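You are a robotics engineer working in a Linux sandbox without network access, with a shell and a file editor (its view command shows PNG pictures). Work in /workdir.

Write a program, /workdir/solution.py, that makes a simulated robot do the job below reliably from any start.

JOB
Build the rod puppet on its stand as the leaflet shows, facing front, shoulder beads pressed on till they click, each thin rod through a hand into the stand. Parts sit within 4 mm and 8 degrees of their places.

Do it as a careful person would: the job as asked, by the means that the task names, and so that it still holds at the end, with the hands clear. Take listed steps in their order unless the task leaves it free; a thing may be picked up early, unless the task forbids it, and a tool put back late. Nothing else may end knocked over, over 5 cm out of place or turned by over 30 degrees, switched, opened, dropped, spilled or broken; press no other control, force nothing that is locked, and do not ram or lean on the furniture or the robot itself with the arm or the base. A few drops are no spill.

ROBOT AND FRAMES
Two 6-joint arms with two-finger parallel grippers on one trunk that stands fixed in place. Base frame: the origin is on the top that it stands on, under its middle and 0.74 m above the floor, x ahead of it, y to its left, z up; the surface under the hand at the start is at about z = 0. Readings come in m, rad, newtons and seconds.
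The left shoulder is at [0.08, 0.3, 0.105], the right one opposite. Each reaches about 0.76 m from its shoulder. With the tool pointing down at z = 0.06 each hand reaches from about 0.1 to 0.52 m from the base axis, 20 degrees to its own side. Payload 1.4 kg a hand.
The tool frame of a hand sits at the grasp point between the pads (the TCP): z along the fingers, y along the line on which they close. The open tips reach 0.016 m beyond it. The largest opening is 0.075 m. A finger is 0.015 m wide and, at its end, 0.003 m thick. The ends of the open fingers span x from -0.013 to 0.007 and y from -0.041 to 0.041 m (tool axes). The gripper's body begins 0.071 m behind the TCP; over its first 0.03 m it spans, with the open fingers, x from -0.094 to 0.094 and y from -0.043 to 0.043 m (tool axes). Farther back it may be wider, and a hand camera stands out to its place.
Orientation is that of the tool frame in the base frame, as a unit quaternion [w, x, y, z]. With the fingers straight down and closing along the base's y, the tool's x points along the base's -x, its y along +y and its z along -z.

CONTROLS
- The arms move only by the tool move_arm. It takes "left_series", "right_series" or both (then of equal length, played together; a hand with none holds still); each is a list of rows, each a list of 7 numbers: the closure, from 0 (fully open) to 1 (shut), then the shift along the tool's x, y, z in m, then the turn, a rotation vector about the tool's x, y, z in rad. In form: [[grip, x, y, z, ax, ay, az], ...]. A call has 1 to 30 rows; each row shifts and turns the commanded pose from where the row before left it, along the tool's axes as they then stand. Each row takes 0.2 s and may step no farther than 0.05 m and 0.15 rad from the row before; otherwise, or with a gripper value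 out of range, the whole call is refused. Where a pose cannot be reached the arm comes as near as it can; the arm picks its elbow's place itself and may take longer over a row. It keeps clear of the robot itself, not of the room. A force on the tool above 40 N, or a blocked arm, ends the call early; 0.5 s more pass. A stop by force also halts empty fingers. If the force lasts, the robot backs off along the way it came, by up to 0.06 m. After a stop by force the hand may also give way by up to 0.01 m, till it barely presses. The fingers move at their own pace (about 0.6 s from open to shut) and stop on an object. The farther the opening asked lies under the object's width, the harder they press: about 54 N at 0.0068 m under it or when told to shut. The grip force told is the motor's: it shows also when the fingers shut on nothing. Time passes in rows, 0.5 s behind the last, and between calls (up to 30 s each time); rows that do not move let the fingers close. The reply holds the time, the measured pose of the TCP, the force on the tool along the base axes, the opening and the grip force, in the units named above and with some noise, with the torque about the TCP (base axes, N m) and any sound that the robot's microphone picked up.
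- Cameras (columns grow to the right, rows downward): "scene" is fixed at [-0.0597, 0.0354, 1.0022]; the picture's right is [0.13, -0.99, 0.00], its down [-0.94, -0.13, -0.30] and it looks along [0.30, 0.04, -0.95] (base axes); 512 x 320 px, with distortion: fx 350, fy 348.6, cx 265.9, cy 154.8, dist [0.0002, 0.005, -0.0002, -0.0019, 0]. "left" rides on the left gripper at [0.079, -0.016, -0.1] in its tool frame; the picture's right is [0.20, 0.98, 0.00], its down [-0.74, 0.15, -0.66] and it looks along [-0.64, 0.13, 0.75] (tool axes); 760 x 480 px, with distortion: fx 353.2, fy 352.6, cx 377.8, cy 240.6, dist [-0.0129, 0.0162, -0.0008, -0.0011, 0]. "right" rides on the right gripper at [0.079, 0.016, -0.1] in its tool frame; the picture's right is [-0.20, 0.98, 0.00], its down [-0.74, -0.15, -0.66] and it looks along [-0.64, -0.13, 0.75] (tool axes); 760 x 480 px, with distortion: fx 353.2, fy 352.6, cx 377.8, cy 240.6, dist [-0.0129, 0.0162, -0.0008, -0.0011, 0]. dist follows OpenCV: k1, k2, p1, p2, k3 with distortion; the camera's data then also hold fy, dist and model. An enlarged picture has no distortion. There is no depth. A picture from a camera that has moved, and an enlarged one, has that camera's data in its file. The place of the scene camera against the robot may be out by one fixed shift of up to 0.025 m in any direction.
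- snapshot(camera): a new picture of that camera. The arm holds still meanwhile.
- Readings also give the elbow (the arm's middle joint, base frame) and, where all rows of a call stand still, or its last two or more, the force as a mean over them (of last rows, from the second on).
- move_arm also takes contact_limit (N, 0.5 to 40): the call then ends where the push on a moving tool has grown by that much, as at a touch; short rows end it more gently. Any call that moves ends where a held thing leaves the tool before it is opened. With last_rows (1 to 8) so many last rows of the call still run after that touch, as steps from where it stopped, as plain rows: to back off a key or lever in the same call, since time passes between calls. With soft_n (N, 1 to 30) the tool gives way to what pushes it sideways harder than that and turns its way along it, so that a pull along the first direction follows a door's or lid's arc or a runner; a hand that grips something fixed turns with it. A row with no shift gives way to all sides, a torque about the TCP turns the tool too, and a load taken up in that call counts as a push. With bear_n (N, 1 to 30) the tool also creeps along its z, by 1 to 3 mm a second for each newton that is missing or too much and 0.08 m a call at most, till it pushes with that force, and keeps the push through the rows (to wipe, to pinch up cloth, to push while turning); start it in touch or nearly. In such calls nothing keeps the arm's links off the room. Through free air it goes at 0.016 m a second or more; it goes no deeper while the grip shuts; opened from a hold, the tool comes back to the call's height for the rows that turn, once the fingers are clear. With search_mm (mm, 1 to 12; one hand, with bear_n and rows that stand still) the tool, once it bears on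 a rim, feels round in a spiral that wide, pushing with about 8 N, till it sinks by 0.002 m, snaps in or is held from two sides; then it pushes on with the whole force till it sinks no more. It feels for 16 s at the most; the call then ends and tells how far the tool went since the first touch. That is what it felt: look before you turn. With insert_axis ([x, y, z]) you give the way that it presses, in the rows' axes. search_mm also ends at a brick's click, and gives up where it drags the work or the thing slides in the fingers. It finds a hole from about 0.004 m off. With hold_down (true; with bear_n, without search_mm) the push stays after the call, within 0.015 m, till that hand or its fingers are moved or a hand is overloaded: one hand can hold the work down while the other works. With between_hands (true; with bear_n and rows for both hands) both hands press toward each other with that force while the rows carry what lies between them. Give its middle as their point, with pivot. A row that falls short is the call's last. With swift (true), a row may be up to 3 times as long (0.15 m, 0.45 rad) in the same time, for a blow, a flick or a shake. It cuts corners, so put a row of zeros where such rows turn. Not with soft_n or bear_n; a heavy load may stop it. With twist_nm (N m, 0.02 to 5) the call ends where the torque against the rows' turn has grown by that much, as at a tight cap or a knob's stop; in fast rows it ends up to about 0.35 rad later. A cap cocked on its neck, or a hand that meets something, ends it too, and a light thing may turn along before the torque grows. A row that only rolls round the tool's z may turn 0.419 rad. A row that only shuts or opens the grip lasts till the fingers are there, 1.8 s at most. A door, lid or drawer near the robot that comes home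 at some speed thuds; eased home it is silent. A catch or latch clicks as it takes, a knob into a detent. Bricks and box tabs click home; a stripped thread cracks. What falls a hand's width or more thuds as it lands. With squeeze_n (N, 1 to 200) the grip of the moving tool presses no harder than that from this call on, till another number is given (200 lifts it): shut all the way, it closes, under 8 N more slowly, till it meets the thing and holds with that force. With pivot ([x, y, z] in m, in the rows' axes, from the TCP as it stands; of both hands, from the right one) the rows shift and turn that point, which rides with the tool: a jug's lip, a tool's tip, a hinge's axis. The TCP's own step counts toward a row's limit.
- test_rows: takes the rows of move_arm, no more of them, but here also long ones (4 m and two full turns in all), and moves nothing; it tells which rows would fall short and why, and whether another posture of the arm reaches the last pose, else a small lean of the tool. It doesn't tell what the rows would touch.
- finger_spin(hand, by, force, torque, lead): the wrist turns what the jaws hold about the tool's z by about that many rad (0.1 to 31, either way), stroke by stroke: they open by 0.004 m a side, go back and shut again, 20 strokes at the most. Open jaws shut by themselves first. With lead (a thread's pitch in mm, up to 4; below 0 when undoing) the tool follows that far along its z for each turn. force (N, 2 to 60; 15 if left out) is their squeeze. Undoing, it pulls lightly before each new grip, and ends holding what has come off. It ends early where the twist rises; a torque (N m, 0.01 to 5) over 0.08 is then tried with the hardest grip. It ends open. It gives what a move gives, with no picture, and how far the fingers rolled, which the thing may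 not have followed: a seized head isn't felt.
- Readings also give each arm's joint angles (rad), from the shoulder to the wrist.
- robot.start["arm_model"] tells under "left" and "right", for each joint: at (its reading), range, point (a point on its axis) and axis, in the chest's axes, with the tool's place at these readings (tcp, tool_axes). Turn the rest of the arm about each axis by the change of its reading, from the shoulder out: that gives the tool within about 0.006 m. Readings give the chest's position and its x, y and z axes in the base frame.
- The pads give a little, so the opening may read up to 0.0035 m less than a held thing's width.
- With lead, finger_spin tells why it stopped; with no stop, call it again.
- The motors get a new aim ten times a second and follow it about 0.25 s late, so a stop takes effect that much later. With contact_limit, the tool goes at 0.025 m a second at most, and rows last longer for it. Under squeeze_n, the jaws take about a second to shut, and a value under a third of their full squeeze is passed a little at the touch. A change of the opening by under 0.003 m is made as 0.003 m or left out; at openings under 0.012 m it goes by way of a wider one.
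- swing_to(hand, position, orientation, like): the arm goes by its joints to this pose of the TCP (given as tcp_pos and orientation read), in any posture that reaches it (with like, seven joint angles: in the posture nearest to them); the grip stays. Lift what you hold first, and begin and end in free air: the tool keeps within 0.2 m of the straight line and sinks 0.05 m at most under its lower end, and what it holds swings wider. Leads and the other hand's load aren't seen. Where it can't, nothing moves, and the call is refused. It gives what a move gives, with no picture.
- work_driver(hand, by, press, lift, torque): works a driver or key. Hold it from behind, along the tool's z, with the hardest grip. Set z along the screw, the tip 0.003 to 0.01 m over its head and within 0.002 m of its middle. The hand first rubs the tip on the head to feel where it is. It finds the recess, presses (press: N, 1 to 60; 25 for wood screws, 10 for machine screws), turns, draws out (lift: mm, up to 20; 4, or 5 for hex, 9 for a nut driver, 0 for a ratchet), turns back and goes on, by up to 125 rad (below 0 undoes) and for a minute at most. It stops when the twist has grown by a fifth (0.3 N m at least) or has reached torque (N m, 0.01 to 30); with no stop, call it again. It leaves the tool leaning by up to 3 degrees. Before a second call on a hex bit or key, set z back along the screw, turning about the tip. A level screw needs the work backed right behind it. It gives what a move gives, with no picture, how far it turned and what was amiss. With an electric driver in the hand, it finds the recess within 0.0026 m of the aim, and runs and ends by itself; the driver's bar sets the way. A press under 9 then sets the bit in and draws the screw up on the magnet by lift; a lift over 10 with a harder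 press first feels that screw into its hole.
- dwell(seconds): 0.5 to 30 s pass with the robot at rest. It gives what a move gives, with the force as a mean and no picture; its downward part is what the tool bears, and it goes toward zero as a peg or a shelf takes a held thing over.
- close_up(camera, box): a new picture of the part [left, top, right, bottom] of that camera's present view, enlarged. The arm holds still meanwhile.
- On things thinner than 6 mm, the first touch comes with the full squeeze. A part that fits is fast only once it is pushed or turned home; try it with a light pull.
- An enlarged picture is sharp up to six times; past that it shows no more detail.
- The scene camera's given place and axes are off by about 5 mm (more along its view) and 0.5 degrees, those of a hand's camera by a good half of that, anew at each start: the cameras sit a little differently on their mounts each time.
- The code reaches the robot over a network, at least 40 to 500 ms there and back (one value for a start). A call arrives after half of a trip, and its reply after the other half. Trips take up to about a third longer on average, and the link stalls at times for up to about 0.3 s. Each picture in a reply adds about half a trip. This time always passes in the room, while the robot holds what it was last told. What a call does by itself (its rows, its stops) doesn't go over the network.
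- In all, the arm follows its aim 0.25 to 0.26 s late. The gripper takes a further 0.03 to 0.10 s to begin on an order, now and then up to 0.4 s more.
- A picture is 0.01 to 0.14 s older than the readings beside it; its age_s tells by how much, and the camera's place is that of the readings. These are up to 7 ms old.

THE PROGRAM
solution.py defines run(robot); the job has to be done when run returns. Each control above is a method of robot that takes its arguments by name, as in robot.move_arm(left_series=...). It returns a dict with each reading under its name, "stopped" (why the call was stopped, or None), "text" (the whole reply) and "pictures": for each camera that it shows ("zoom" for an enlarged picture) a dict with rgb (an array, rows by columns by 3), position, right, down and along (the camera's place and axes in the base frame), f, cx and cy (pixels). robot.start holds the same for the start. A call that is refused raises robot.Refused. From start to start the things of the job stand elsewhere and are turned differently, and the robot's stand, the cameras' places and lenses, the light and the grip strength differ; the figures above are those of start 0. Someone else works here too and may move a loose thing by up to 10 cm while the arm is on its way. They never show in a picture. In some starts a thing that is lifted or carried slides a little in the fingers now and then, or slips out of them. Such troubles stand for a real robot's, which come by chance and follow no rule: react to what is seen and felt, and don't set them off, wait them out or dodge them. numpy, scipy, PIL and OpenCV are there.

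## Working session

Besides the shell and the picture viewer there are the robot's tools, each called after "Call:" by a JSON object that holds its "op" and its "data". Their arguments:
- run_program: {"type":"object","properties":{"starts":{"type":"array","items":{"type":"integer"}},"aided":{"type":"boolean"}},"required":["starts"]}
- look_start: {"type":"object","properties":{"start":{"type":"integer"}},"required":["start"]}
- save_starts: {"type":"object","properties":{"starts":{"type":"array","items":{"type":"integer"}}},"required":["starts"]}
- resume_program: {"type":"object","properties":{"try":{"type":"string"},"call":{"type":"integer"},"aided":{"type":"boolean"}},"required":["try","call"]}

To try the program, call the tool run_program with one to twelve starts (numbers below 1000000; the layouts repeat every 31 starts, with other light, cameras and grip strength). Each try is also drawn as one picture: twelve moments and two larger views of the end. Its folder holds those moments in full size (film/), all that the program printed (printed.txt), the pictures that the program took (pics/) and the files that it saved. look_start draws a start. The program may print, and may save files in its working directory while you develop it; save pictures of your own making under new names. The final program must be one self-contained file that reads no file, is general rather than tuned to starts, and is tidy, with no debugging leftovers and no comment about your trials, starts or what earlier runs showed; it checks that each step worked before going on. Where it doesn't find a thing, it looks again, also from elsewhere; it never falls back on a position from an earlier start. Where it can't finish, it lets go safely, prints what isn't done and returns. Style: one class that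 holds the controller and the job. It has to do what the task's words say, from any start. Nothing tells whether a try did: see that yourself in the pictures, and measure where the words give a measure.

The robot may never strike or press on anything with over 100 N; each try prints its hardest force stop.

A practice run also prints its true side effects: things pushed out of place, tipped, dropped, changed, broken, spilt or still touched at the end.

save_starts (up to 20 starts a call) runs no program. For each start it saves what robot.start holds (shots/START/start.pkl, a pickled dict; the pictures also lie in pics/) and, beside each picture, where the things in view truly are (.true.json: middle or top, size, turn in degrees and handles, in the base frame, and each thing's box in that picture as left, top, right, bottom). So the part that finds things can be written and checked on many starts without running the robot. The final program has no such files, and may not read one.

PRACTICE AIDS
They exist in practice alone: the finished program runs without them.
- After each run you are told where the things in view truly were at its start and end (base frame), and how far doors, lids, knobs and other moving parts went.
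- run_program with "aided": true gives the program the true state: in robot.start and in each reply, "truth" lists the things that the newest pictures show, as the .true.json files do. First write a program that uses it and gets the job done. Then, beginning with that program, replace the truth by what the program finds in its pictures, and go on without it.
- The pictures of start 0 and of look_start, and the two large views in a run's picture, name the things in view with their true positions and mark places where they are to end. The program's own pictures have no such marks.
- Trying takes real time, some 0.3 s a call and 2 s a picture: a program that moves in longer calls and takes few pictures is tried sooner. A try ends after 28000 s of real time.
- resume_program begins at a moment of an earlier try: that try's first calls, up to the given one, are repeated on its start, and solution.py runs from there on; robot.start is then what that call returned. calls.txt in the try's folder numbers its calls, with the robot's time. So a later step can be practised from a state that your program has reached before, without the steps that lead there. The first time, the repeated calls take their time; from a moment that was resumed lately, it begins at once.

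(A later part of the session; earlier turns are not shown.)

View /workdir/tmp/a.png

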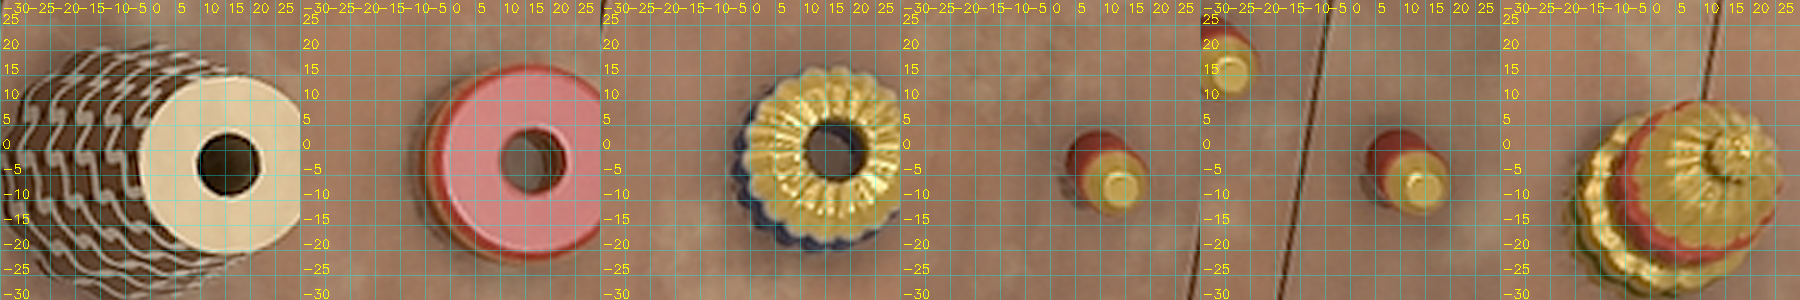

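```bash
cd /workdir && ls -la . src tools tmp runs | head -150
```

```text
.:
total 48
drwxr-xr-x  9 agent agent 4096 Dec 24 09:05 .
drwxr-xr-x 22 root  root  4096 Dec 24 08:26 ..
drwxr-xr-x  2 agent agent 4096 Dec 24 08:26 pics
drwxr-xr-x 16 agent agent 4096 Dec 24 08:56 runs
drwxr-xr-x 17 agent agent 4096 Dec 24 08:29 shots
-rw-r--r--  1 agent agent 6543 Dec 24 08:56 solution.py
drwxr-xr-x  2 agent agent 4096 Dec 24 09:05 src
drwxr-xr-x  3 agent agent 4096 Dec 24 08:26 start0
drwxr-xr-x  2 agent agent 4096 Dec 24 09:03 tmp
drwxr-xr-x  3 agent agent 4096 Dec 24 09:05 tools

runs:
total 64
drwxr-xr-x 16 agent agent 4096 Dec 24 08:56 .
drwxr-xr-x  9 agent agent 4096 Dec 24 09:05 ..
drwxr-xr-x  4 agent agent 4096 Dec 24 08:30 002_start0
drwxr-xr-x  3 agent agent 4096 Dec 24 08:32 003_start5
drwxr-xr-x  4 agent agent 4096 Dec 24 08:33 004_start0
drwxr-xr-x  4 agent agent 4096 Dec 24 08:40 005_start0
drwxr-xr-x  4 agent agent 4096 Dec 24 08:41 005_start13
drwxr-xr-x  4 agent agent 4096 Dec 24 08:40 005_start8
drwxr-xr-x  4 agent agent 4096 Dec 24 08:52 006_start0
drwxr-xr-x  4 agent agent 4096 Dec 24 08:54 006_start13
drwxr-xr-x  4 agent agent 4096 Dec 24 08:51 006_start8
drwxr-xr-x  4 agent agent 4096 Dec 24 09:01 007_start0
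drwxr-xr-x  4 agent agent 4096 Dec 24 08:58 007_start10
drwxr-xr-x  4 agent agent 4096 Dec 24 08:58 007_start13
drwxr-xr-x  4 agent agent 4096 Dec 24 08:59 007_start3
drwxr-xr-x  4 agent agent 4096 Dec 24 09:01 007_start8

src:
total 20
drwxr-xr-x 2 agent agent  4096 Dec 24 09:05 .
drwxr-xr-x 9 agent agent  4096 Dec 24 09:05 ..
-rw-r--r-- 1 agent agent 11946 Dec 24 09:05 a_geometry.py

tmp:
total 455848
drwxr-xr-x 2 agent agent     4096 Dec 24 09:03 .
drwxr-xr-x 9 agent agent     4096 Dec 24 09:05 ..
-rw-r--r-- 1 agent agent   528576 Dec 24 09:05 a.png
-rw-r--r-- 1 agent agent  2194203 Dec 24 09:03 b.png
-rw-r--r-- 1 agent agent  3768026 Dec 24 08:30 c.png
-rw-r--r-- 1 agent agent      741 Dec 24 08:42 c.py
-rw-r--r-- 1 agent agent     2130 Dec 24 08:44 e.py
-rw-r--r-- 1 agent agent     1590 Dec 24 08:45 e2.py
-rw-r--r-- 1 agent agent    19466 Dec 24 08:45 err0.pkl
-rw-r--r-- 1 agent agent    19466 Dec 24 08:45 err13.pkl
-rw-r--r-- 1 agent agent    19466 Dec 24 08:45 err8.pkl
-rw-r--r-- 1 agent agent 82105103 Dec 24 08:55 g0.pkl
-rw-r--r-- 1 agent agent 91052152 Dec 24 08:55 g13.pkl
-rw-r--r-- 1 agent agent 95496169 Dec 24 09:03 h0.pkl
-rw-r--r-- 1 agent agent 31715406 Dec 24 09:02 h10.pkl
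-rw-r--r-- 1 agent agent 29518010 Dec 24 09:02 h13.pkl
-rw-r--r-- 1 agent agent 32805170 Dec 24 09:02 h3.pkl
-rw-r--r-- 1 agent agent 95484169 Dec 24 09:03 h8.pkl
-rw-r--r-- 1 agent agent      435 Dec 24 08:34 k.py
-rw-r--r-- 1 agent agent      803 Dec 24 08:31 l.py
-rw-r--r-- 1 agent agent   628939 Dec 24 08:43 loc0.pkl
-rw-r--r-- 1 agent agent   661240 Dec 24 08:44 loc13.pkl
-rw-r--r-- 1 agent agent   710016 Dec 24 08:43 loc8.pkl

tools:
total 40
drwxr-xr-x 3 agent agent 4096 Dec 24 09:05 .
drwxr-xr-x 9 agent agent 4096 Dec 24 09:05 ..
drwxr-xr-x 2 agent agent 4096 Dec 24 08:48 __pycache__
-rw-r--r-- 1 agent agent  225 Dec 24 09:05 ds.py
-rw-r--r-- 1 agent agent  529 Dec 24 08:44 errm.py
-rw-r--r-- 1 agent agent 3159 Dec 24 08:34 lib.py
-rw-r--r-- 1 agent agent 3186 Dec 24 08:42 loc.py
-rw-r--r-- 1 agent agent  568 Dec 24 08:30 mont.py
-rw-r--r-- 1 agent agent 1358 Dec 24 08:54 prep.py
-rw-r--r-- 1 agent agent 1035 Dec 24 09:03 pv.py
```

```bash
cd /workdir && cat src/a_geometry.py && cat tools/lib.py
```

```text
"""Builds the rod puppet. Lengths are in mm and angles in rad; a pose is a 4 x 4 matrix."""
import itertools
from types import SimpleNamespace as Record

import cv2
import numpy as np
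from scipy import ndimage
from scipy.optimize import least_squares
from scipy.spatial import ConvexHull
from scipy.spatial.transform import Rotation

UP = np.array([0.0, 0.0, 1.0])


# ---------------------------------------------------------------- poses and cameras

def pose(turn=None, place=(0, 0, 0)):
    result = np.eye(4)
    if turn is not None:
        result[:3, :3] = turn
    result[:3, 3] = place
    return result


def rotation(vector):
    return Rotation.from_rotvec(vector).as_matrix()


def shift(place):
    return pose(None, place)


def upright(x, y, yaw, z=0.0):
    return pose(rotation(UP * yaw), (x, y, z))


def yaw_of(frame):
    return np.arctan2(frame[1, 0], frame[0, 0])


def invert(frame):
    return np.linalg.inv(frame)


def apply(frame, points):
    return np.asarray(points, float) @ frame[:3, :3].T + frame[:3, 3]


def to_step(frame):
    """A pose as its shift and its rotation vector."""
    return np.r_[frame[:3, 3], Rotation.from_matrix(frame[:3, :3]).as_rotvec()]


def from_step(step):
    return pose(rotation(step[3:]), step[:3])


def length(vectors):
    return np.linalg.norm(vectors, axis=-1)


def unit(vectors):
    vectors = np.asarray(vectors, float)
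    return vectors / np.maximum(length(vectors), 1e-12)[..., None]


def swing(start, end):
    """The least rotation that takes one direction to another."""
    axis = np.cross(unit(start), unit(end))
    return rotation(unit(axis) * np.arctan2(length(axis), unit(start) @ unit(end)))


def project(view, points):
    local = (np.asarray(points, float) - view.pose[:3, 3]) @ view.pose[:3, :3]
    return view.f * local[..., :2] / np.maximum(local[..., 2:], 1.0) + view.centre


def sight_lines(view, pixels):
    flat = (np.asarray(pixels, float) - view.centre) / view.f
    return unit(np.concatenate([flat, np.ones_like(flat[..., :1])], -1)) @ view.pose[:3, :3].T


def on_level(view, pixels, height=0.0):
    """Where the pixels' lines of sight meet a level plane."""
    lines = sight_lines(view, pixels)
    return view.pose[:3, 3] + lines * (height - view.pose[2, 3]) / np.minimum(lines[..., 2:], -1e-3)


def inside(view, pixels, border=2):
    return np.all((pixels >= border) & (pixels <= np.array(view.size) - 1 - border), -1)


def sample(image, pixels):
    pixels = pixels.astype(np.float32)
    return cv2.remap(image, pixels[..., 0], pixels[..., 1], cv2.INTER_LINEAR, borderMode=cv2.BORDER_REPLICATE)


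def pinhole(picture):
    """A picture of the robot's as a view without distortion."""
    rgb, f = picture["rgb"], picture["f"]
    centre = np.array([picture["cx"], picture["cy"]])
    if "dist" in picture:
        lens = np.array([[f, 0, centre[0]], [0, picture["fy"], centre[1]], [0, 0, 1]])
        ideal = np.array([[f, 0, centre[0]], [0, f, centre[1]], [0, 0, 1]])
        warp = cv2.initUndistortRectifyMap(lens, np.array(picture["dist"], float), None, ideal,
                                           rgb.shape[1::-1], cv2.CV_32FC1)
        rgb = cv2.remap(rgb, *warp, cv2.INTER_CUBIC, borderMode=cv2.BORDER_REPLICATE)
    axes = Rotation.from_matrix(np.c_[picture["right"], picture["down"], picture["along"]]).as_matrix()
    return Record(rgb=rgb.astype(np.float32), f=f, centre=centre, size=rgb.shape[1::-1],
                  pose=pose(axes, 1000 * np.asarray(picture["position"])))


# ---------------------------------------------------------------- shapes

TABLE, WOOD, GOLD, RED, GREEN, BLUE, WHITE, BLACK, BROWN, BATIK, GREY, BORE = range(12)
NOTHING = -1


def lathe(profile, at=(0, 0, 0), axis=UP):
    """A turned surface as cones. Profile rows: radius, height, colour up to the next row."""
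    axis, cones = unit(axis), []
    for (r0, h0, colour), (r1, h1, *_) in zip(profile, profile[1:]):
        if h1 < h0:
            r0, h0, r1, h1 = r1, h1, r0, h0
        cones.append([*(np.array(at) + h0 * axis), *axis, max(h1 - h0, 0.02), r0, r1, colour])
    return cones


def limb(start, end, r0, r1, bands):
    """A tapering stick. Bands: the fraction of its length at which each colour begins."""
    axis = np.subtract(end, start)
    rows = [(r0 + part * (r1 - r0), part * length(axis), colour) for part, colour in [*bands, (1, None)]]
    return lathe(rows, start, axis)


def ball(at, radius, colour):
    angles = np.linspace(0, np.pi, 7)
    return lathe([(radius * np.sin(a), -radius * np.cos(a), colour) for a in angles], at)


def block(corners, colour):
    """A convex solid, with its faces' planes and its edges."""
    corners = np.array(corners, float)
    hull = ConvexHull(corners)
    edges = [np.intersect1d(hull.simplices[i], hull.simplices[j])
             for i, neighbours in enumerate(hull.neighbors) for j in neighbours
             if j > i and hull.equations[i, :3] @ hull.equations[j, :3] < 0.999]
    return Record(corners=corners, planes=np.unique(hull.equations.round(5), axis=0),
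                  edges=corners[np.array(edges)], colour=colour)


def box(xs, ys, zs, colour):
    return block(list(itertools.product(xs, ys, zs)), colour)


def shape(cones=(), blocks=()):
    cones = np.array(cones, float).reshape(-1, 10)
    base, axis, height, r0, r1 = cones[:, :3], cones[:, 3:6], cones[:, 6], cones[:, 7], cones[:, 8]
    rims = np.unique(np.r_[np.c_[base, axis, r0], np.c_[base + axis * height[:, None].round(1), axis, r1]].round(3), axis=0)
    points = np.concatenate([rims[:, :3], *(b.corners for b in blocks)])
    radii = np.r_[rims[:, 6], np.zeros(len(points) - len(rims))]
    middle = (points.min(0) + points.max(0)) / 2
    return Record(base=base, axis=axis, height=height, r0=r0, slope=(r1 - r0) / height,
                  colour=cones[:, 9].astype(int), rims=rims[rims[:, 6] > 0.5], blocks=list(blocks),
                  middle=middle, radius=(length(points - middle) + radii).max())


def hit_shape(form, eye, lines):
    """Depth and colour at which lines from one eye first meet a shape, all in its own frame."""
    depth, colour = np.full(len(lines), np.inf), np.full(len(lines), NOTHING)
    if len(form.base):
        offset = eye - form.base
        level, climb = (offset * form.axis).sum(1), lines @ form.axis.T
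        radius = form.r0 + form.slope * level
        a = 1 - climb ** 2 * (1 + form.slope ** 2)
        b = lines @ offset.T - climb * (level + form.slope * radius)
        c = (offset ** 2).sum(1) - level ** 2 - radius ** 2
        with np.errstate(invalid="ignore", divide="ignore"):
            root = np.sqrt(b * b - a * c)
            depths = np.stack([(-b - root) / a, (-b + root) / a])
            along = level + depths * climb
            depths = np.where((depths > 0) & (along >= 0) & (along <= form.height), depths, np.inf).min(0)
        depth = depths.min(1)
        colour = np.where(np.isfinite(depth), form.colour[depths.argmin(1)], NOTHING)
    for solid in form.blocks:
        rate = lines @ solid.planes[:, :3].T + 1e-12
        crossing = -(solid.planes[:, :3] @ eye + solid.planes[:, 3]) / rate
        enter, leave = np.where(rate < 0, crossing, -np.inf).max(1), np.where(rate > 0, crossing, np.inf).min(1)
        hit = (enter > 0) & (enter < leave) & (enter < depth)
        depth[hit], colour[hit] = enter[hit], solid.colour
    return depth, colour


def hit_things(things, eye, lines):
    """Depth, colour and index of the thing that each line from the eye meets first."""
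    depth = np.full(len(lines), np.inf)
    colour, index = np.full(len(lines), NOTHING), np.full(len(lines), -1)
    for k, thing in enumerate(things):
        towards = apply(thing.pose, thing.shape.middle) - eye
        near = np.flatnonzero(towards @ towards - np.maximum(lines @ towards, 0) ** 2 < thing.shape.radius ** 2)
        if len(near):
            found, paint = hit_shape(thing.shape, apply(invert(thing.pose), eye), lines[near] @ thing.pose[:3, :3])
            first = found < depth[near]
            depth[near[first]], colour[near[first]], index[near[first]] = found[first], paint[first], k
    return depth, colour, index


def gap_to_shape(form, points):
    """Distance from points in a shape's frame to the shape, its cones taken as solid."""
    gap = np.full(len(points), np.inf)
    if len(form.base):
        level = points @ form.axis.T - (form.base * form.axis).sum(1)
        square = (points ** 2).sum(1)[:, None] - 2 * points @ form.base.T + (form.base ** 2).sum(1)
        radial = np.sqrt(np.maximum(square - level ** 2, 0))
        within = np.clip(level, 0, form.height)
        capped = np.hypot(np.maximum(radial - form.r0 - form.slope * within, 0), level - within)
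        foot = np.clip((level + form.slope * (radial - form.r0)) / (1 + form.slope ** 2), 0, form.height)
        gap = np.minimum(capped, np.hypot(radial - form.r0 - form.slope * foot, level - foot)).min(1)
    for solid in form.blocks:
        gap = np.minimum(gap, (points @ solid.planes[:, :3].T + solid.planes[:, 3]).max(1))
    return gap


def line_points(form, eye, spacing):
    """Points and tangents along the rims, edges and side outlines of a shape, in its own frame."""
    points, tangents = [], []
    for rim in form.rims:
        across = swing(UP, rim[3:6])[:, :2].T
        angles = np.linspace(0, 2 * np.pi, int(np.clip(2 * np.pi * rim[6] / spacing, 12, 72)), endpoint=False)
        points.append(rim[:3] + rim[6] * np.c_[np.cos(angles), np.sin(angles)] @ across)
        tangents.append(np.c_[-np.sin(angles), np.cos(angles)] @ across)
    straight = [edge for solid in form.blocks for edge in solid.edges]
    creases = len(straight)
    for base, axis, height, r0, slope in zip(form.base, form.axis, form.height, form.r0, form.slope):
        level = (eye - base) @ axis
        out = eye - base - level * axis
        cosine = (r0 + slope * level) / max(length(out), 1e-6)
        if abs(cosine) < 1 and height > 0.3 * spacing:
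            ahead, aside = unit(out), np.cross(axis, unit(out))
            for sine in np.sqrt(1 - cosine ** 2) * np.array([-1, 1]):
                spoke = cosine * ahead + sine * aside
                straight.append((base + r0 * spoke, base + height * axis + (r0 + slope * height) * spoke))
    sharp = [np.zeros(len(p), bool) for p in points]
    for k, (start, end) in enumerate(straight):
        count = int(np.clip(round(length(end - start) / spacing), 1, 40))
        points.append(start + np.outer((np.arange(count) + 0.5) / count, end - start))
        tangents.append(np.tile(unit(end - start), (count, 1)))
        sharp.append(np.full(count, k < creases))
    return np.concatenate(points), np.concatenate(tangents), np.concatenate(sharp)


def visible_edges(thing, view, others):
    """The edges of a thing that a view should show: points, normals and the colours on their two sides."""
    eye = view.pose[:3, 3]
    spacing = max(1.2, 2.5 * length(apply(thing.pose, thing.shape.middle) - eye) / view.f)
    points, tangents, sharp = line_points(thing.shape, apply(invert(thing.pose), eye), spacing)
    points, tangents = apply(thing.pose, points), tangents @ thing.pose[:3, :3].T
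    shown = inside(view, project(view, points), 4)
    points, tangents, sharp = points[shown], tangents[shown], sharp[shown]
    normals = unit(np.cross(points - eye, tangents))
    lines = unit(np.r_[points - 0.03 * normals, points + 0.03 * normals] - eye)
    depth, colour, index = (a.reshape(2, -1) for a in hit_things([thing, *others], eye, lines))
    behind = np.minimum(depth - length(points - eye), 1e3)
    own = ((index == 0) & (behind < 3)).any(0)
    open_to_view = (behind > np.where(index == 0, -3, -0.3)).all(0)
    marked = (colour[0] != colour[1]) | (np.abs(behind[0] - behind[1]) > 6) | (sharp & (np.abs(behind) < 0.3).all(0))
    keep = own & open_to_view & marked
    return Record(points=points[keep], normals=normals[keep], colours=colour[:, keep])
import numpy as np, pickle, cv2
from scipy.spatial.transform import Rotation as Rot
SIDE={'left':1,'right':-1}
L1,L2,BEND,L3,L4,OFF=0.264,0.25224,0.24017,0.0743,0.1660,0.0440
def pose(R,p):
    T=np.eye(4);T[:3,:3]=R;T[:3,3]=p;return T
def inv(T): return pose(T[:3,:3].T,-T[:3,:3].T@T[:3,3])
def rot(v): return Rot.from_rotvec(v).as_matrix()
def ap(T,P): return np.asarray(P)@T[:3,:3].T+T[:3,3]
def twist(T): return np.r_[T[:3,3],Rot.from_matrix(T[:3,:3]).as_rotvec()]
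def untwist(v): return pose(rot(v[3:]),v[:3])
def toolR(psi,th):
    z=np.array([np.sin(th)*np.cos(psi),np.sin(th)*np.sin(psi),-np.cos(th)]);x=np.array([np.cos(th)*np.cos(psi),np.cos(th)*np.sin(psi),np.sin(th)])
    return np.c_[x,np.cross(z,x),z]
# own joints: azimuth, shoulder, elbow, pitch, yaw, roll
def own(side,j):
    s=SIDE[side]; return np.array([-s*j[0],j[1],j[3],j[4],s*(j[5]-np.pi/2),-s*j[6]])
def theirs(side,q):
    s=SIDE[side]; return [-s*q[0],q[1],0,q[2],q[3],s*q[4]+np.pi/2,-s*q[5]]
def fk(side,q):
    Z=rot([0,0,q[0]]); d=lambda a:np.array([np.sin(a),0,np.cos(a)])
    a2=q[1]+q[2]-BEND;a3=q[1]+q[2]+q[3]
    W=np.array([0.02,0,0])+L1*d(q[1])+L2*d(a2)+L3*d(a3)
    R=rot([0,a3,0])@rot([-q[4],0,0])@rot([0,0,q[5]])
    return pose(Z@R,np.array([0.06,0.3*SIDE[side],0.105])+Z@(W+R@[OFF,0,L4]))
LO=np.array([-2.5,-1.53,0.04,-1.53,-1.53,-2.05]);HI=np.array([2.5,2.05,3.05,1.53,1.53,2.05])
def ik(side,T):
    W=T[:3,3]-T[:3,:3]@[OFF,0,L4]-[0.06,0.3*SIDE[side],0.105]
    az=np.arctan2(W[1],W[0]);R=rot([0,0,-az])@T[:3,:3]
    a3=np.arctan2(R[0,2],R[2,2])%(2*np.pi);yaw=np.arcsin(R[1,2]);roll=np.arctan2(R[1,0],R[1,1])
    r=np.hypot(W[0],W[1])-0.02-L3*np.sin(a3);h=W[2]-L3*np.cos(a3)
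    c=(r*r+h*h-L1*L1-L2*L2)/(2*L1*L2)
    if abs(c)>1: return np.full(6,np.nan)
    e=np.arccos(c);sh=np.arctan2(r,h)-np.arctan2(L2*np.sin(e),L1+L2*c)
    return np.array([az,sh,e+BEND,a3-sh-e-BEND,yaw,roll])
def ok(q,m=0.05): return bool(np.all(q>LO+m)&np.all(q<HI-m))
def read(r,side):
    w,x,y,z=r[side+'_orientation'];return pose(Rot.from_quat([x,y,z,w]).as_matrix(),r[side+'_tcp_pos'])
def campose(p): return pose(Rot.from_matrix(np.c_[p['right'],p['down'],p['along']]).as_matrix(),p['position'])
def swing(robot,side,q):
    T=fk(side,q);x,y,z,w=Rot.from_matrix(T[:3,:3]).as_quat()
    return robot.swing_to(hand=side,position=T[:3,3].tolist(),orientation=[w,x,y,z],like=[float(v) for v in theirs(side,q)])
def project(p,C,P):
    X=ap(inv(C),P);x=X[...,0]/X[...,2];y=X[...,1]/X[...,2]
    if 'dist' in p:
        k1,k2,p1,p2,k3=p['dist'];r=x*x+y*y;g=1+r*(k1+r*(k2+r*k3))
        x,y=x*g+2*p1*x*y+p2*(r+2*x*x),y*g+p1*(r+2*y*y)+2*p2*x*y
    return np.stack([p['f']*x+p['cx'],p.get('fy',p['f'])*y+p['cy']],-1)
def rays(p,uv):
    uv=np.asarray(uv,float);x0=(uv[...,0]-p['cx'])/p['f'];y0=(uv[...,1]-p['cy'])/p.get('fy',p['f']);x,y=x0,y0
    if 'dist' in p:
        k1,k2,p1,p2,k3=p['dist']
        for _ in range(8):
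            r=x*x+y*y;g=1+r*(k1+r*(k2+r*k3))
            x,y=(x0-2*p1*x*y-p2*(r+2*x*x))/g,(y0-p1*(r+2*y*y)-2*p2*x*y)/g
    return np.stack([x,y,np.ones_like(x)],-1)
def onplane(p,C,uv,z=0):
    d=rays(p,uv)@C[:3,:3].T; return C[:3,3]+d*((z-C[2,3])/d[...,2])[...,None]
```

```bash
cd /workdir && cat tools/loc.py tools/prep.py tools/pv.py tools/errm.py tools/ds.py tools/mont.py; cat solution.py
```

```text
from lib import *
from scipy.optimize import least_squares
RES=0.001;X0,Y0=-0.15,-0.8;NX,NY=950,1600
GX,GY=np.meshgrid(X0+RES*np.arange(NX),Y0+RES*np.arange(NY),indexing='ij')
def ortho(p,C,mask=None):
    st=5
    G=np.stack(np.meshgrid(X0+RES*(np.arange(0,NX,st)+2),Y0+RES*(np.arange(0,NY,st)+2),[0],indexing='ij'),-1)[:,:,0]
    X=ap(inv(C),G);good=(X[...,2]>0.02)&(np.hypot(X[...,0],X[...,1])<1.6*X[...,2])
    uv=project(p,C,G);uv[~good]=-1e4
    uv=cv2.resize(uv.astype(np.float32),(NY,NX),interpolation=cv2.INTER_LINEAR)
    im=p['rgb'].astype(np.float32)
    m=np.ones(im.shape[:2],np.uint8) if mask is None else mask
    return cv2.remap(cv2.GaussianBlur(im,(0,0),0.7),uv[...,0],uv[...,1],cv2.INTER_LINEAR,borderMode=cv2.BORDER_REPLICATE),cv2.remap(m,uv[...,0],uv[...,1],cv2.INTER_NEAREST)>0
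def tex(im,m):
    g=np.log(im[...,1]+8);w=m.astype(np.float32)
    B=lambda s:cv2.GaussianBlur(g*w,(0,0),s)/(cv2.GaussianBlur(w,(0,0),s)+1e-6)
    return np.clip(B(0.8)-B(5),-0.08,0.08)*w
def match(A,ma,B,mb,search,half=16,step=20):
    out=[]
    e=cv2.erode(ma.astype(np.uint8),np.ones((2*half+1,)*2,np.uint8))&cv2.erode(mb.astype(np.uint8),np.ones((2*half+1,)*2,np.uint8))
    s=half+search
    for i in range(s,NX-s,step):
        for j in range(s,NY-s,step):
            if not e[i,j]: continue
            c=cv2.matchTemplate(B[i-s:i+s+1,j-s:j+s+1],A[i-half:i+half+1,j-half:j+half+1],cv2.TM_CCOEFF_NORMED)
            _,v,_,(b,a)=cv2.minMaxLoc(c)
            if v<0.55 or not(0<a<2*search and 0<b<2*search): continue
            n=c[a-1:a+2,b-1:b+2]
            g=np.array([n[2,1]-n[0,1],n[1,2]-n[1,0]])/2;xy=(n[2,2]+n[0,0]-n[0,2]-n[2,0])/4
            H=np.array([[n[2,1]+n[0,1]-2*v,xy],[xy,n[1,2]+n[1,0]-2*v]])
            if np.linalg.eigvalsh(-H)[0]<0.01: continue
            d=-np.linalg.solve(H,g)
            out.append([i,j,i+a-search+d[0],j+b-search+d[1],v])
    return np.array(out).reshape(-1,5)
W=lambda ij:np.c_[X0+RES*ij[:,0],Y0+RES*ij[:,1],np.zeros(len(ij))]
def woodmask(rgb):
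    f=cv2.GaussianBlur(rgb.astype(np.float32),(0,0),1.5)+3
    return ((f[...,0]>1.2*f[...,1])&(f[...,1]>1.0*f[...,2])).astype(np.uint8)
def localize(p,C,M,mm):
    mask=woodmask(p['rgb'])
    for search,tol in((70,6),(10,2),(3,1),(3,1)):
        im,m=ortho(p,C,mask)
        m&=np.hypot(GX-C[0,3],GY-C[1,3])<2.0*C[2,3]
        o=match(tex(im,m),m,M,mm,search)
        if len(o)<8: return None
        uv=project(p,C,W(o[:,:2]));r=rays(p,uv)[:,:2];P=W(o[:,2:4])
        H,inl=cv2.findHomography(o[:,:2],o[:,2:4],cv2.RANSAC,tol*0.6)
        if H is None: return None
        inl=inl[:,0]>0
        if inl.sum()<8: return None
        r,P=r[inl],P[inl]
        def f(v):
            X=ap(inv(C@untwist(v)),P);return ((X[:,:2]/X[:,2:]-r)*350).ravel()
        s=least_squares(f,np.zeros(6),loss='soft_l1',f_scale=0.3);C=C@untwist(s.x)
    return C,len(P),len(o),np.sqrt(np.mean(s.fun**2)),r,P
def makemap(D):
    acc=np.zeros((NX,NY),np.float32);n=np.zeros((NX,NY),np.float32);col=np.zeros((NX,NY,3),np.float32)
    for tag,s,p,r in D:
        if tag=='map' and 'dist' not in p:
            im,m=ortho(p,campose(p));acc+=tex(im,m);n+=m;col[m]=im[m]
    return acc/np.maximum(n,1),n>0,col
import sys,time
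from errm import *
from mont import mont
def prep(path):
    D=pickle.load(open(path,'rb'));S0=campose(D[0][2]);M,mm,col=makemap(D)
    out=[]
    for i,(tag,s,p,r) in enumerate(D):
        if s!='scene' and 'dist' in p and tag!='start':
            o=localize(p,campose(p),M,mm)
            if o is not None: out.append((i,o))
    def remap(P,v):
        d=(P-S0[:3,3])@rot([v[0],v[1],0]).T;c=S0[:3,3];return c+d*(-c[2]/d[:,2])[:,None]
    def pnp(o,v):
        P=remap(o[5],v);C=inv(o[0]);rv,t=cv2.solvePnPRefineLM(P,np.ascontiguousarray(o[4])*350,np.diag([350,350,1.]),None,Rot.from_matrix(C[:3,:3]).as_rotvec()[:,None].copy(),C[:3,3:].copy(),(3,50,1e-12))
        C=pose(rot(rv.ravel()),t.ravel());Y=ap(C,P);return inv(C),((Y[:,:2]/Y[:,2:]-o[4])*350).ravel()
    s=least_squares(lambda v:np.concatenate([pnp(o,v)[1] for i,o in out]),[0.001,0.001],diff_step=0.05,loss='soft_l1',f_scale=0.3)
    print(len(out),'tilt',np.degrees(s.x),np.sqrt(np.mean(s.fun**2)))
    for i,o in out:
        C=pnp(o,s.x)[0];D[i][2]['C']=C;D[i][2]['n']=o[1]
        j=i+1
        while j<len(D) and 'dist' not in D[j][2] and D[j][1]==D[i][1]: D[j][2]['C']=C;j+=1
    for d in D:
        if d[1]=='scene': d[2]['C']=pose(rot([s.x[0],s.x[1],0])@S0[:3,:3],S0[:3,3])
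    return D
if __name__=='__main__':
    pickle.dump(prep(sys.argv[1]),open(sys.argv[2],'wb'))
from prep import *
def planeview(p,T,xr,yr,res,grid=10):
    """plane = T's x (right), y (up); mm"""
    xs=np.arange(xr[0],xr[1],res);ys=np.arange(yr[1],yr[0],-res)
    G=np.stack(np.meshgrid(xs,ys),-1)/1000;P=ap(T,np.dstack([G,0*G[...,0]]))
    uv=project(p,p['C'],P).astype(np.float32)
    im=cv2.remap(p['rgb'],uv[...,0],uv[...,1],cv2.INTER_CUBIC)
    im=(255*(im/255)**0.7).astype(np.uint8);o=im.copy()
    for x in np.arange(np.ceil(xr[0]/grid)*grid,xr[1],grid):
        u=int(round((x-xr[0])/res));cv2.line(o,(u,0),(u,9999),(0,255,255),1);cv2.putText(im,'%d'%x,(u+2,12),0,0.42,(255,255,0),1);cv2.putText(o,'%d'%x,(u+2,12),0,0.42,(255,255,0),1)
    for y in np.arange(np.ceil(yr[0]/grid)*grid,yr[1],grid):
        v=int(round((yr[1]-y)/res));cv2.line(o,(0,v),(9999,v),(0,255,255),1);cv2.putText(im,'%d'%y,(2,v-2),0,0.42,(255,255,0),1);cv2.putText(o,'%d'%y,(2,v-2),0,0.42,(255,255,0),1)
    return cv2.addWeighted(im,0.65,o,0.35,0)
def frame(o,x,y): x=np.array(x,float);y=np.array(y,float);return pose(np.c_[x,y,np.cross(x,y)],o)
from loc import *
def camnom(side):
    s=SIDE[side]
    R=np.c_[[s*0.2,0.98,0],[-0.74,s*0.15,-0.66],[-0.64,s*0.13,0.75]]
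    return pose(Rot.from_matrix(R).as_matrix(),[0.079,-s*0.016,-0.1])
def grav(side,q):
    def U(q):
        T=fk(side,q);a2=q[1]+q[2]-BEND;a3=q[1]+q[2]+q[3]
        e=L1*np.cos(q[1]);w=e+L2*np.cos(a2)
        return 9.81*(1.2*e/2+0.9*(e+w)/2+0.45*(w+0.05*np.cos(a3)-0.03*np.sin(a3-0))+0.35*(w+L3*np.cos(a3))+0.7*ap(T,[-0.04,0,-0.09])[2])
    return np.array([-(U(q+1e-5*e)-U(q))/1e-5 for e in np.eye(6)])
import pickle,sys,numpy as np
sys.path.insert(0,'/workdir/tools')
from mont import mont
def load_src(names):
    g={}
    exec(compile('\n\n'.join(open(f'/workdir/src/{n}.py').read() for n in names),'src','exec'),g);return g
import sys
from PIL import Image
def mont(out,files,cols,scale=1.0):
    ims=[Image.open(f).convert('RGB') if isinstance(f,str) else Image.fromarray(f) for f in files]
    ims=[i.resize((int(i.width*scale),int(i.height*scale)),Image.LANCZOS) for i in ims]
    w=max(i.width for i in ims);h=max(i.height for i in ims)
    rows=(len(ims)+cols-1)//cols
    M=Image.new('RGB',(w*cols,h*rows))
    for k,i in enumerate(ims): M.paste(i,((k%cols)*w,(k//cols)*h))
    M.save(out)
if __name__=='__main__':
    mont(sys.argv[1],sys.argv[4:],int(sys.argv[2]),float(sys.argv[3]))
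import sys,os;sys.path.insert(0,'/workdir/tools')
from errm import *
def run(robot):
    D=[]
    rng=np.random.default_rng(0)
    cl=lambda r:{k:v for k,v in r.items() if k not in('pictures','text')}
    def snap(side,r,tag=''):
        p=robot.snapshot(camera=side)['pictures'][side];D.append((tag,side,p,cl(r)));return p
    def zoom(side,box,tag='',r={}):
        p=robot.close_up(camera=side,box=box)['pictures']['zoom'];D.append((tag,side,p,cl(r)))
    for s in ('scene','left','right'): D.append(('start',s,robot.start['pictures'][s],cl(robot.start)))
    up=[[0,0,0,-0.02,0,-0.06,0]]*8
    robot.move_arm(left_series=up,right_series=up)
    park=lambda s:swing(robot,s,np.array([SIDE[s]*0.9,-0.6,1.4,1.3,0,0]))
    home=lambda s:swing(robot,s,np.array([0,-0.5,1.4,1.3,0,0]))
    for s in SIDE: park(s)
    robot.dwell(seconds=1)
    snap('scene',{},'map')
    for x in (130,250,370):
        for y in (60,135,210): zoom('scene',[x,y,x+128,y+80],'map')
    st=int(os.getcwd().split('start')[1])
    if st in(3,10):
        M,mm,col=makemap(D)
        tr={t['name']+str(i):t for i,t in enumerate(robot.start['truth']) if 'tin' not in t['name'].split() and 'leaf' not in t['name'] and 'shirt' not in t['name']}
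        tr['stand']=dict(centre=[0.335,0.02,0.01] if st==0 else [0.37,0.13,0.01],size=[0.18,0.1,0.1])
        tr={k:v for k,v in tr.items() if any(w in k for w in(('cuffed','bead','torso') if st==10 else ('cuffed','head','stand')))}
        for s in SIDE:
            home(s)
            for name,t in tr.items():
                c=np.array(t['centre'])
                if (c[1]>0)!=(s=='left'): continue
                used=[]
                for k in range(6):
                    best=None
                    for _ in range(3000):
                        q=rng.uniform([-1.2,-0.9,0.6,0.3,-1.1,-2],[1.2,1.0,2.8,1.48,1.1,2])
                        T=fk(s,q);C=T@camnom(s);x=ap(inv(C),c);d=C[:3,3]-c;d/=np.linalg.norm(d)
                        pts=ap(T,[[0,0,0.016],[0.09,0,-0.1],[-0.09,0,-0.07],[0,0.06,-0.06],[0,-0.06,-0.06]])
                        zmin=np.where((pts[:,1]<-0.06)&(pts[:,0]>0.28),0.25,0.125)
                        if np.any(pts[:,2]<zmin) or pts[:,0].max()>0.44 or pts[:,0].min()<0.12 or pts[:,1].min()<-0.45 or pts[:,1].max()>0.6: continue
                        if x[2]<0.12 or x[2]>0.36 or abs(x[0]/x[2])>0.8 or not -0.55<x[1]/x[2]<(-0.33 if abs(x[0]/x[2])>0.1 else 0.2): continue
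                        sc=d[2]*3 if k==0 else min([np.linalg.norm(d-u) for u in used]+[2])-d[2]*(1 if k>1 else 3)
                        if best is None or sc>best[0]: best=(sc,q,d)
                    if best is None: continue
                    _,q,d=best;used.append(d)
                    m=q.copy();m[1]=max(m[1]-0.4,-1.2);m[2]-=0.25
                    try:
                        swing(robot,s,m);swing(robot,s,q)
                        r=robot.dwell(seconds=1.5);r['q']=q;p=snap(s,r,'cal')
                        o=localize(p,campose(p),M,mm)
                        if o is not None:
                            u=project(p,o[0],c);h=np.clip(353*(max(t['size'])*0.6+0.008)/ap(inv(o[0]),c)[2],40,200);w=h*760/480
                            u=np.clip(u,[w,h],[760-w,480-h])
                            zoom(s,[int(u[0]-w),int(u[1]-h),int(u[0]+w),int(u[1]+h)],name,dict(truth=t))
                        swing(robot,s,m)
                    except robot.Refused as e: pass
            home(s);park(s)
    elif st==13:
        M,mm,col=makemap(D)
        for s in SIDE: home(s)
        for k,(psi,th,g) in enumerate(((170,-20,0),(170,-20,0.8),(90,-10,0),(215,-20,0),(20,35,0))):
            ql=ik('left',pose(toolR(np.radians(psi),np.radians(th)),[0.33,0.12,0.14]));Tl=fk('left',ql)
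            swing(robot,'left',ql);r=robot.move_arm(left_series=[[g,0,0,0,0,0,0]]*6);snap('left',r,'held')
            c=ap(Tl,[-0.01,0,-0.06])
            best=None
            for _ in range(4000):
                q=rng.uniform([-0.6,-0.9,0.6,0.3,-1.1,-2],[1.2,1.0,2.8,1.48,1.1,2])
                T=fk('right',q);C=T@camnom('right');x=ap(inv(C),c);d=C[:3,3]-c;d/=np.linalg.norm(d)
                pts=ap(T,[[0,0,0.016],[0.09,0,-0.1],[-0.09,0,-0.07],[0,0.06,-0.06],[0,-0.06,-0.06]])
                zmin=np.where((pts[:,1]<-0.1)&(pts[:,0]>0.31),0.25,0.125)
                if np.any(pts[:,2]<zmin) or pts[:,0].max()>0.44 or pts[:,0].min()<0.12 or pts[:,1].max()>-0.03: continue
                if x[2]<0.12 or abs(x[0]/x[2])>0.5 or not -0.5<x[1]/x[2]<-0.3: continue
                sc=-d[2]-np.linalg.norm(x)
                if best is None or sc>best[0]: best=(sc,q)
            swing(robot,'right',best[1]);r=robot.move_arm(right_series=[[1,0,0,0,0,0,0]]*6);p=snap('right',r,'other')
            o=localize(p,campose(p),M,mm)
            for c,sz in ((c,0.11),(ap(Tl,[-0.01,0,-0.02]),0.055)):
                u=project(p,o[0] if o else campose(p),c);h=np.clip(353*sz/np.linalg.norm(c-p['position']),40,200);w=h*760/480
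                u=np.clip(u,[w,h],[760-w,480-h]);zoom('right',[int(u[0]-w),int(u[1]-h),int(u[0]+w),int(u[1]+h)],'grip')
    else:
        s='left';L=[]
        T0=pose(toolR(np.radians(150),np.radians(-28)),[0.33,0.08,0.17]);q0=ik(s,T0);home(s)
        swing(robot,s,q0);qc=q0.copy()
        def at(d):
            T=T0.copy();T[:3,3]+=d;return ik(s,T)
        def play(qs,tag,qt,pic=1):
            nonlocal qc
            rows=[]
            for q in qs: rows.append([0.5]+twist(inv(fk(s,qc))@fk(s,q)).tolist());qc=q
            r=robot.move_arm(left_series=rows);r['q']=qt;r['tag']=tag;L.append(cl(r))
            if pic: snap(s,r,tag)
        band=np.array([6,17,17,13,13,12])*1e-3
        sg=np.sign(at([0,0,-0.01])-q0+1e-6)
        for mode in 'ABCD':
            for i in range(10):
                d=rng.normal(0,0.0015,3);qt=at(d)
                if mode=='A': qs=[qt-sg*band*3*f for f in(.6,1,1,.8,.6,.4,.25,.15,.07,0,0,0)]
                if mode=='B': qs=[qt+sg*band*1.7*(-1)**k*(1-k/14) for k in range(15)]
                if mode=='C': qs=[qt+sg*band*1.7*(-1)**(k//2)*(1-(k//2)/10) for k in range(22)]
                if mode=='D': qs=[at(d+[0,0,0.03*f])-np.array([1,0,0,0,0,0])*0.025*f for f in(.5,1,.9,.7,.5,.3,.15,.05,0,0,0)]
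                play(qs,mode,qt)
                if i%2: play([qt]*8,mode+'w',qt,0)
                ff=sg*band*(np.abs(at([0,0,-0.01])-q0)>0.002) if mode in 'BC' else 0
                play([at(d+[0,0,-0.0015*k])+ff for k in (0,1,2,3,4,4)],mode+'2',at(d+[0,0,-0.006]))
        pickle.dump(L,open('fric.pkl','wb'))
    pickle.dump(D,open('data.pkl','wb'))
```

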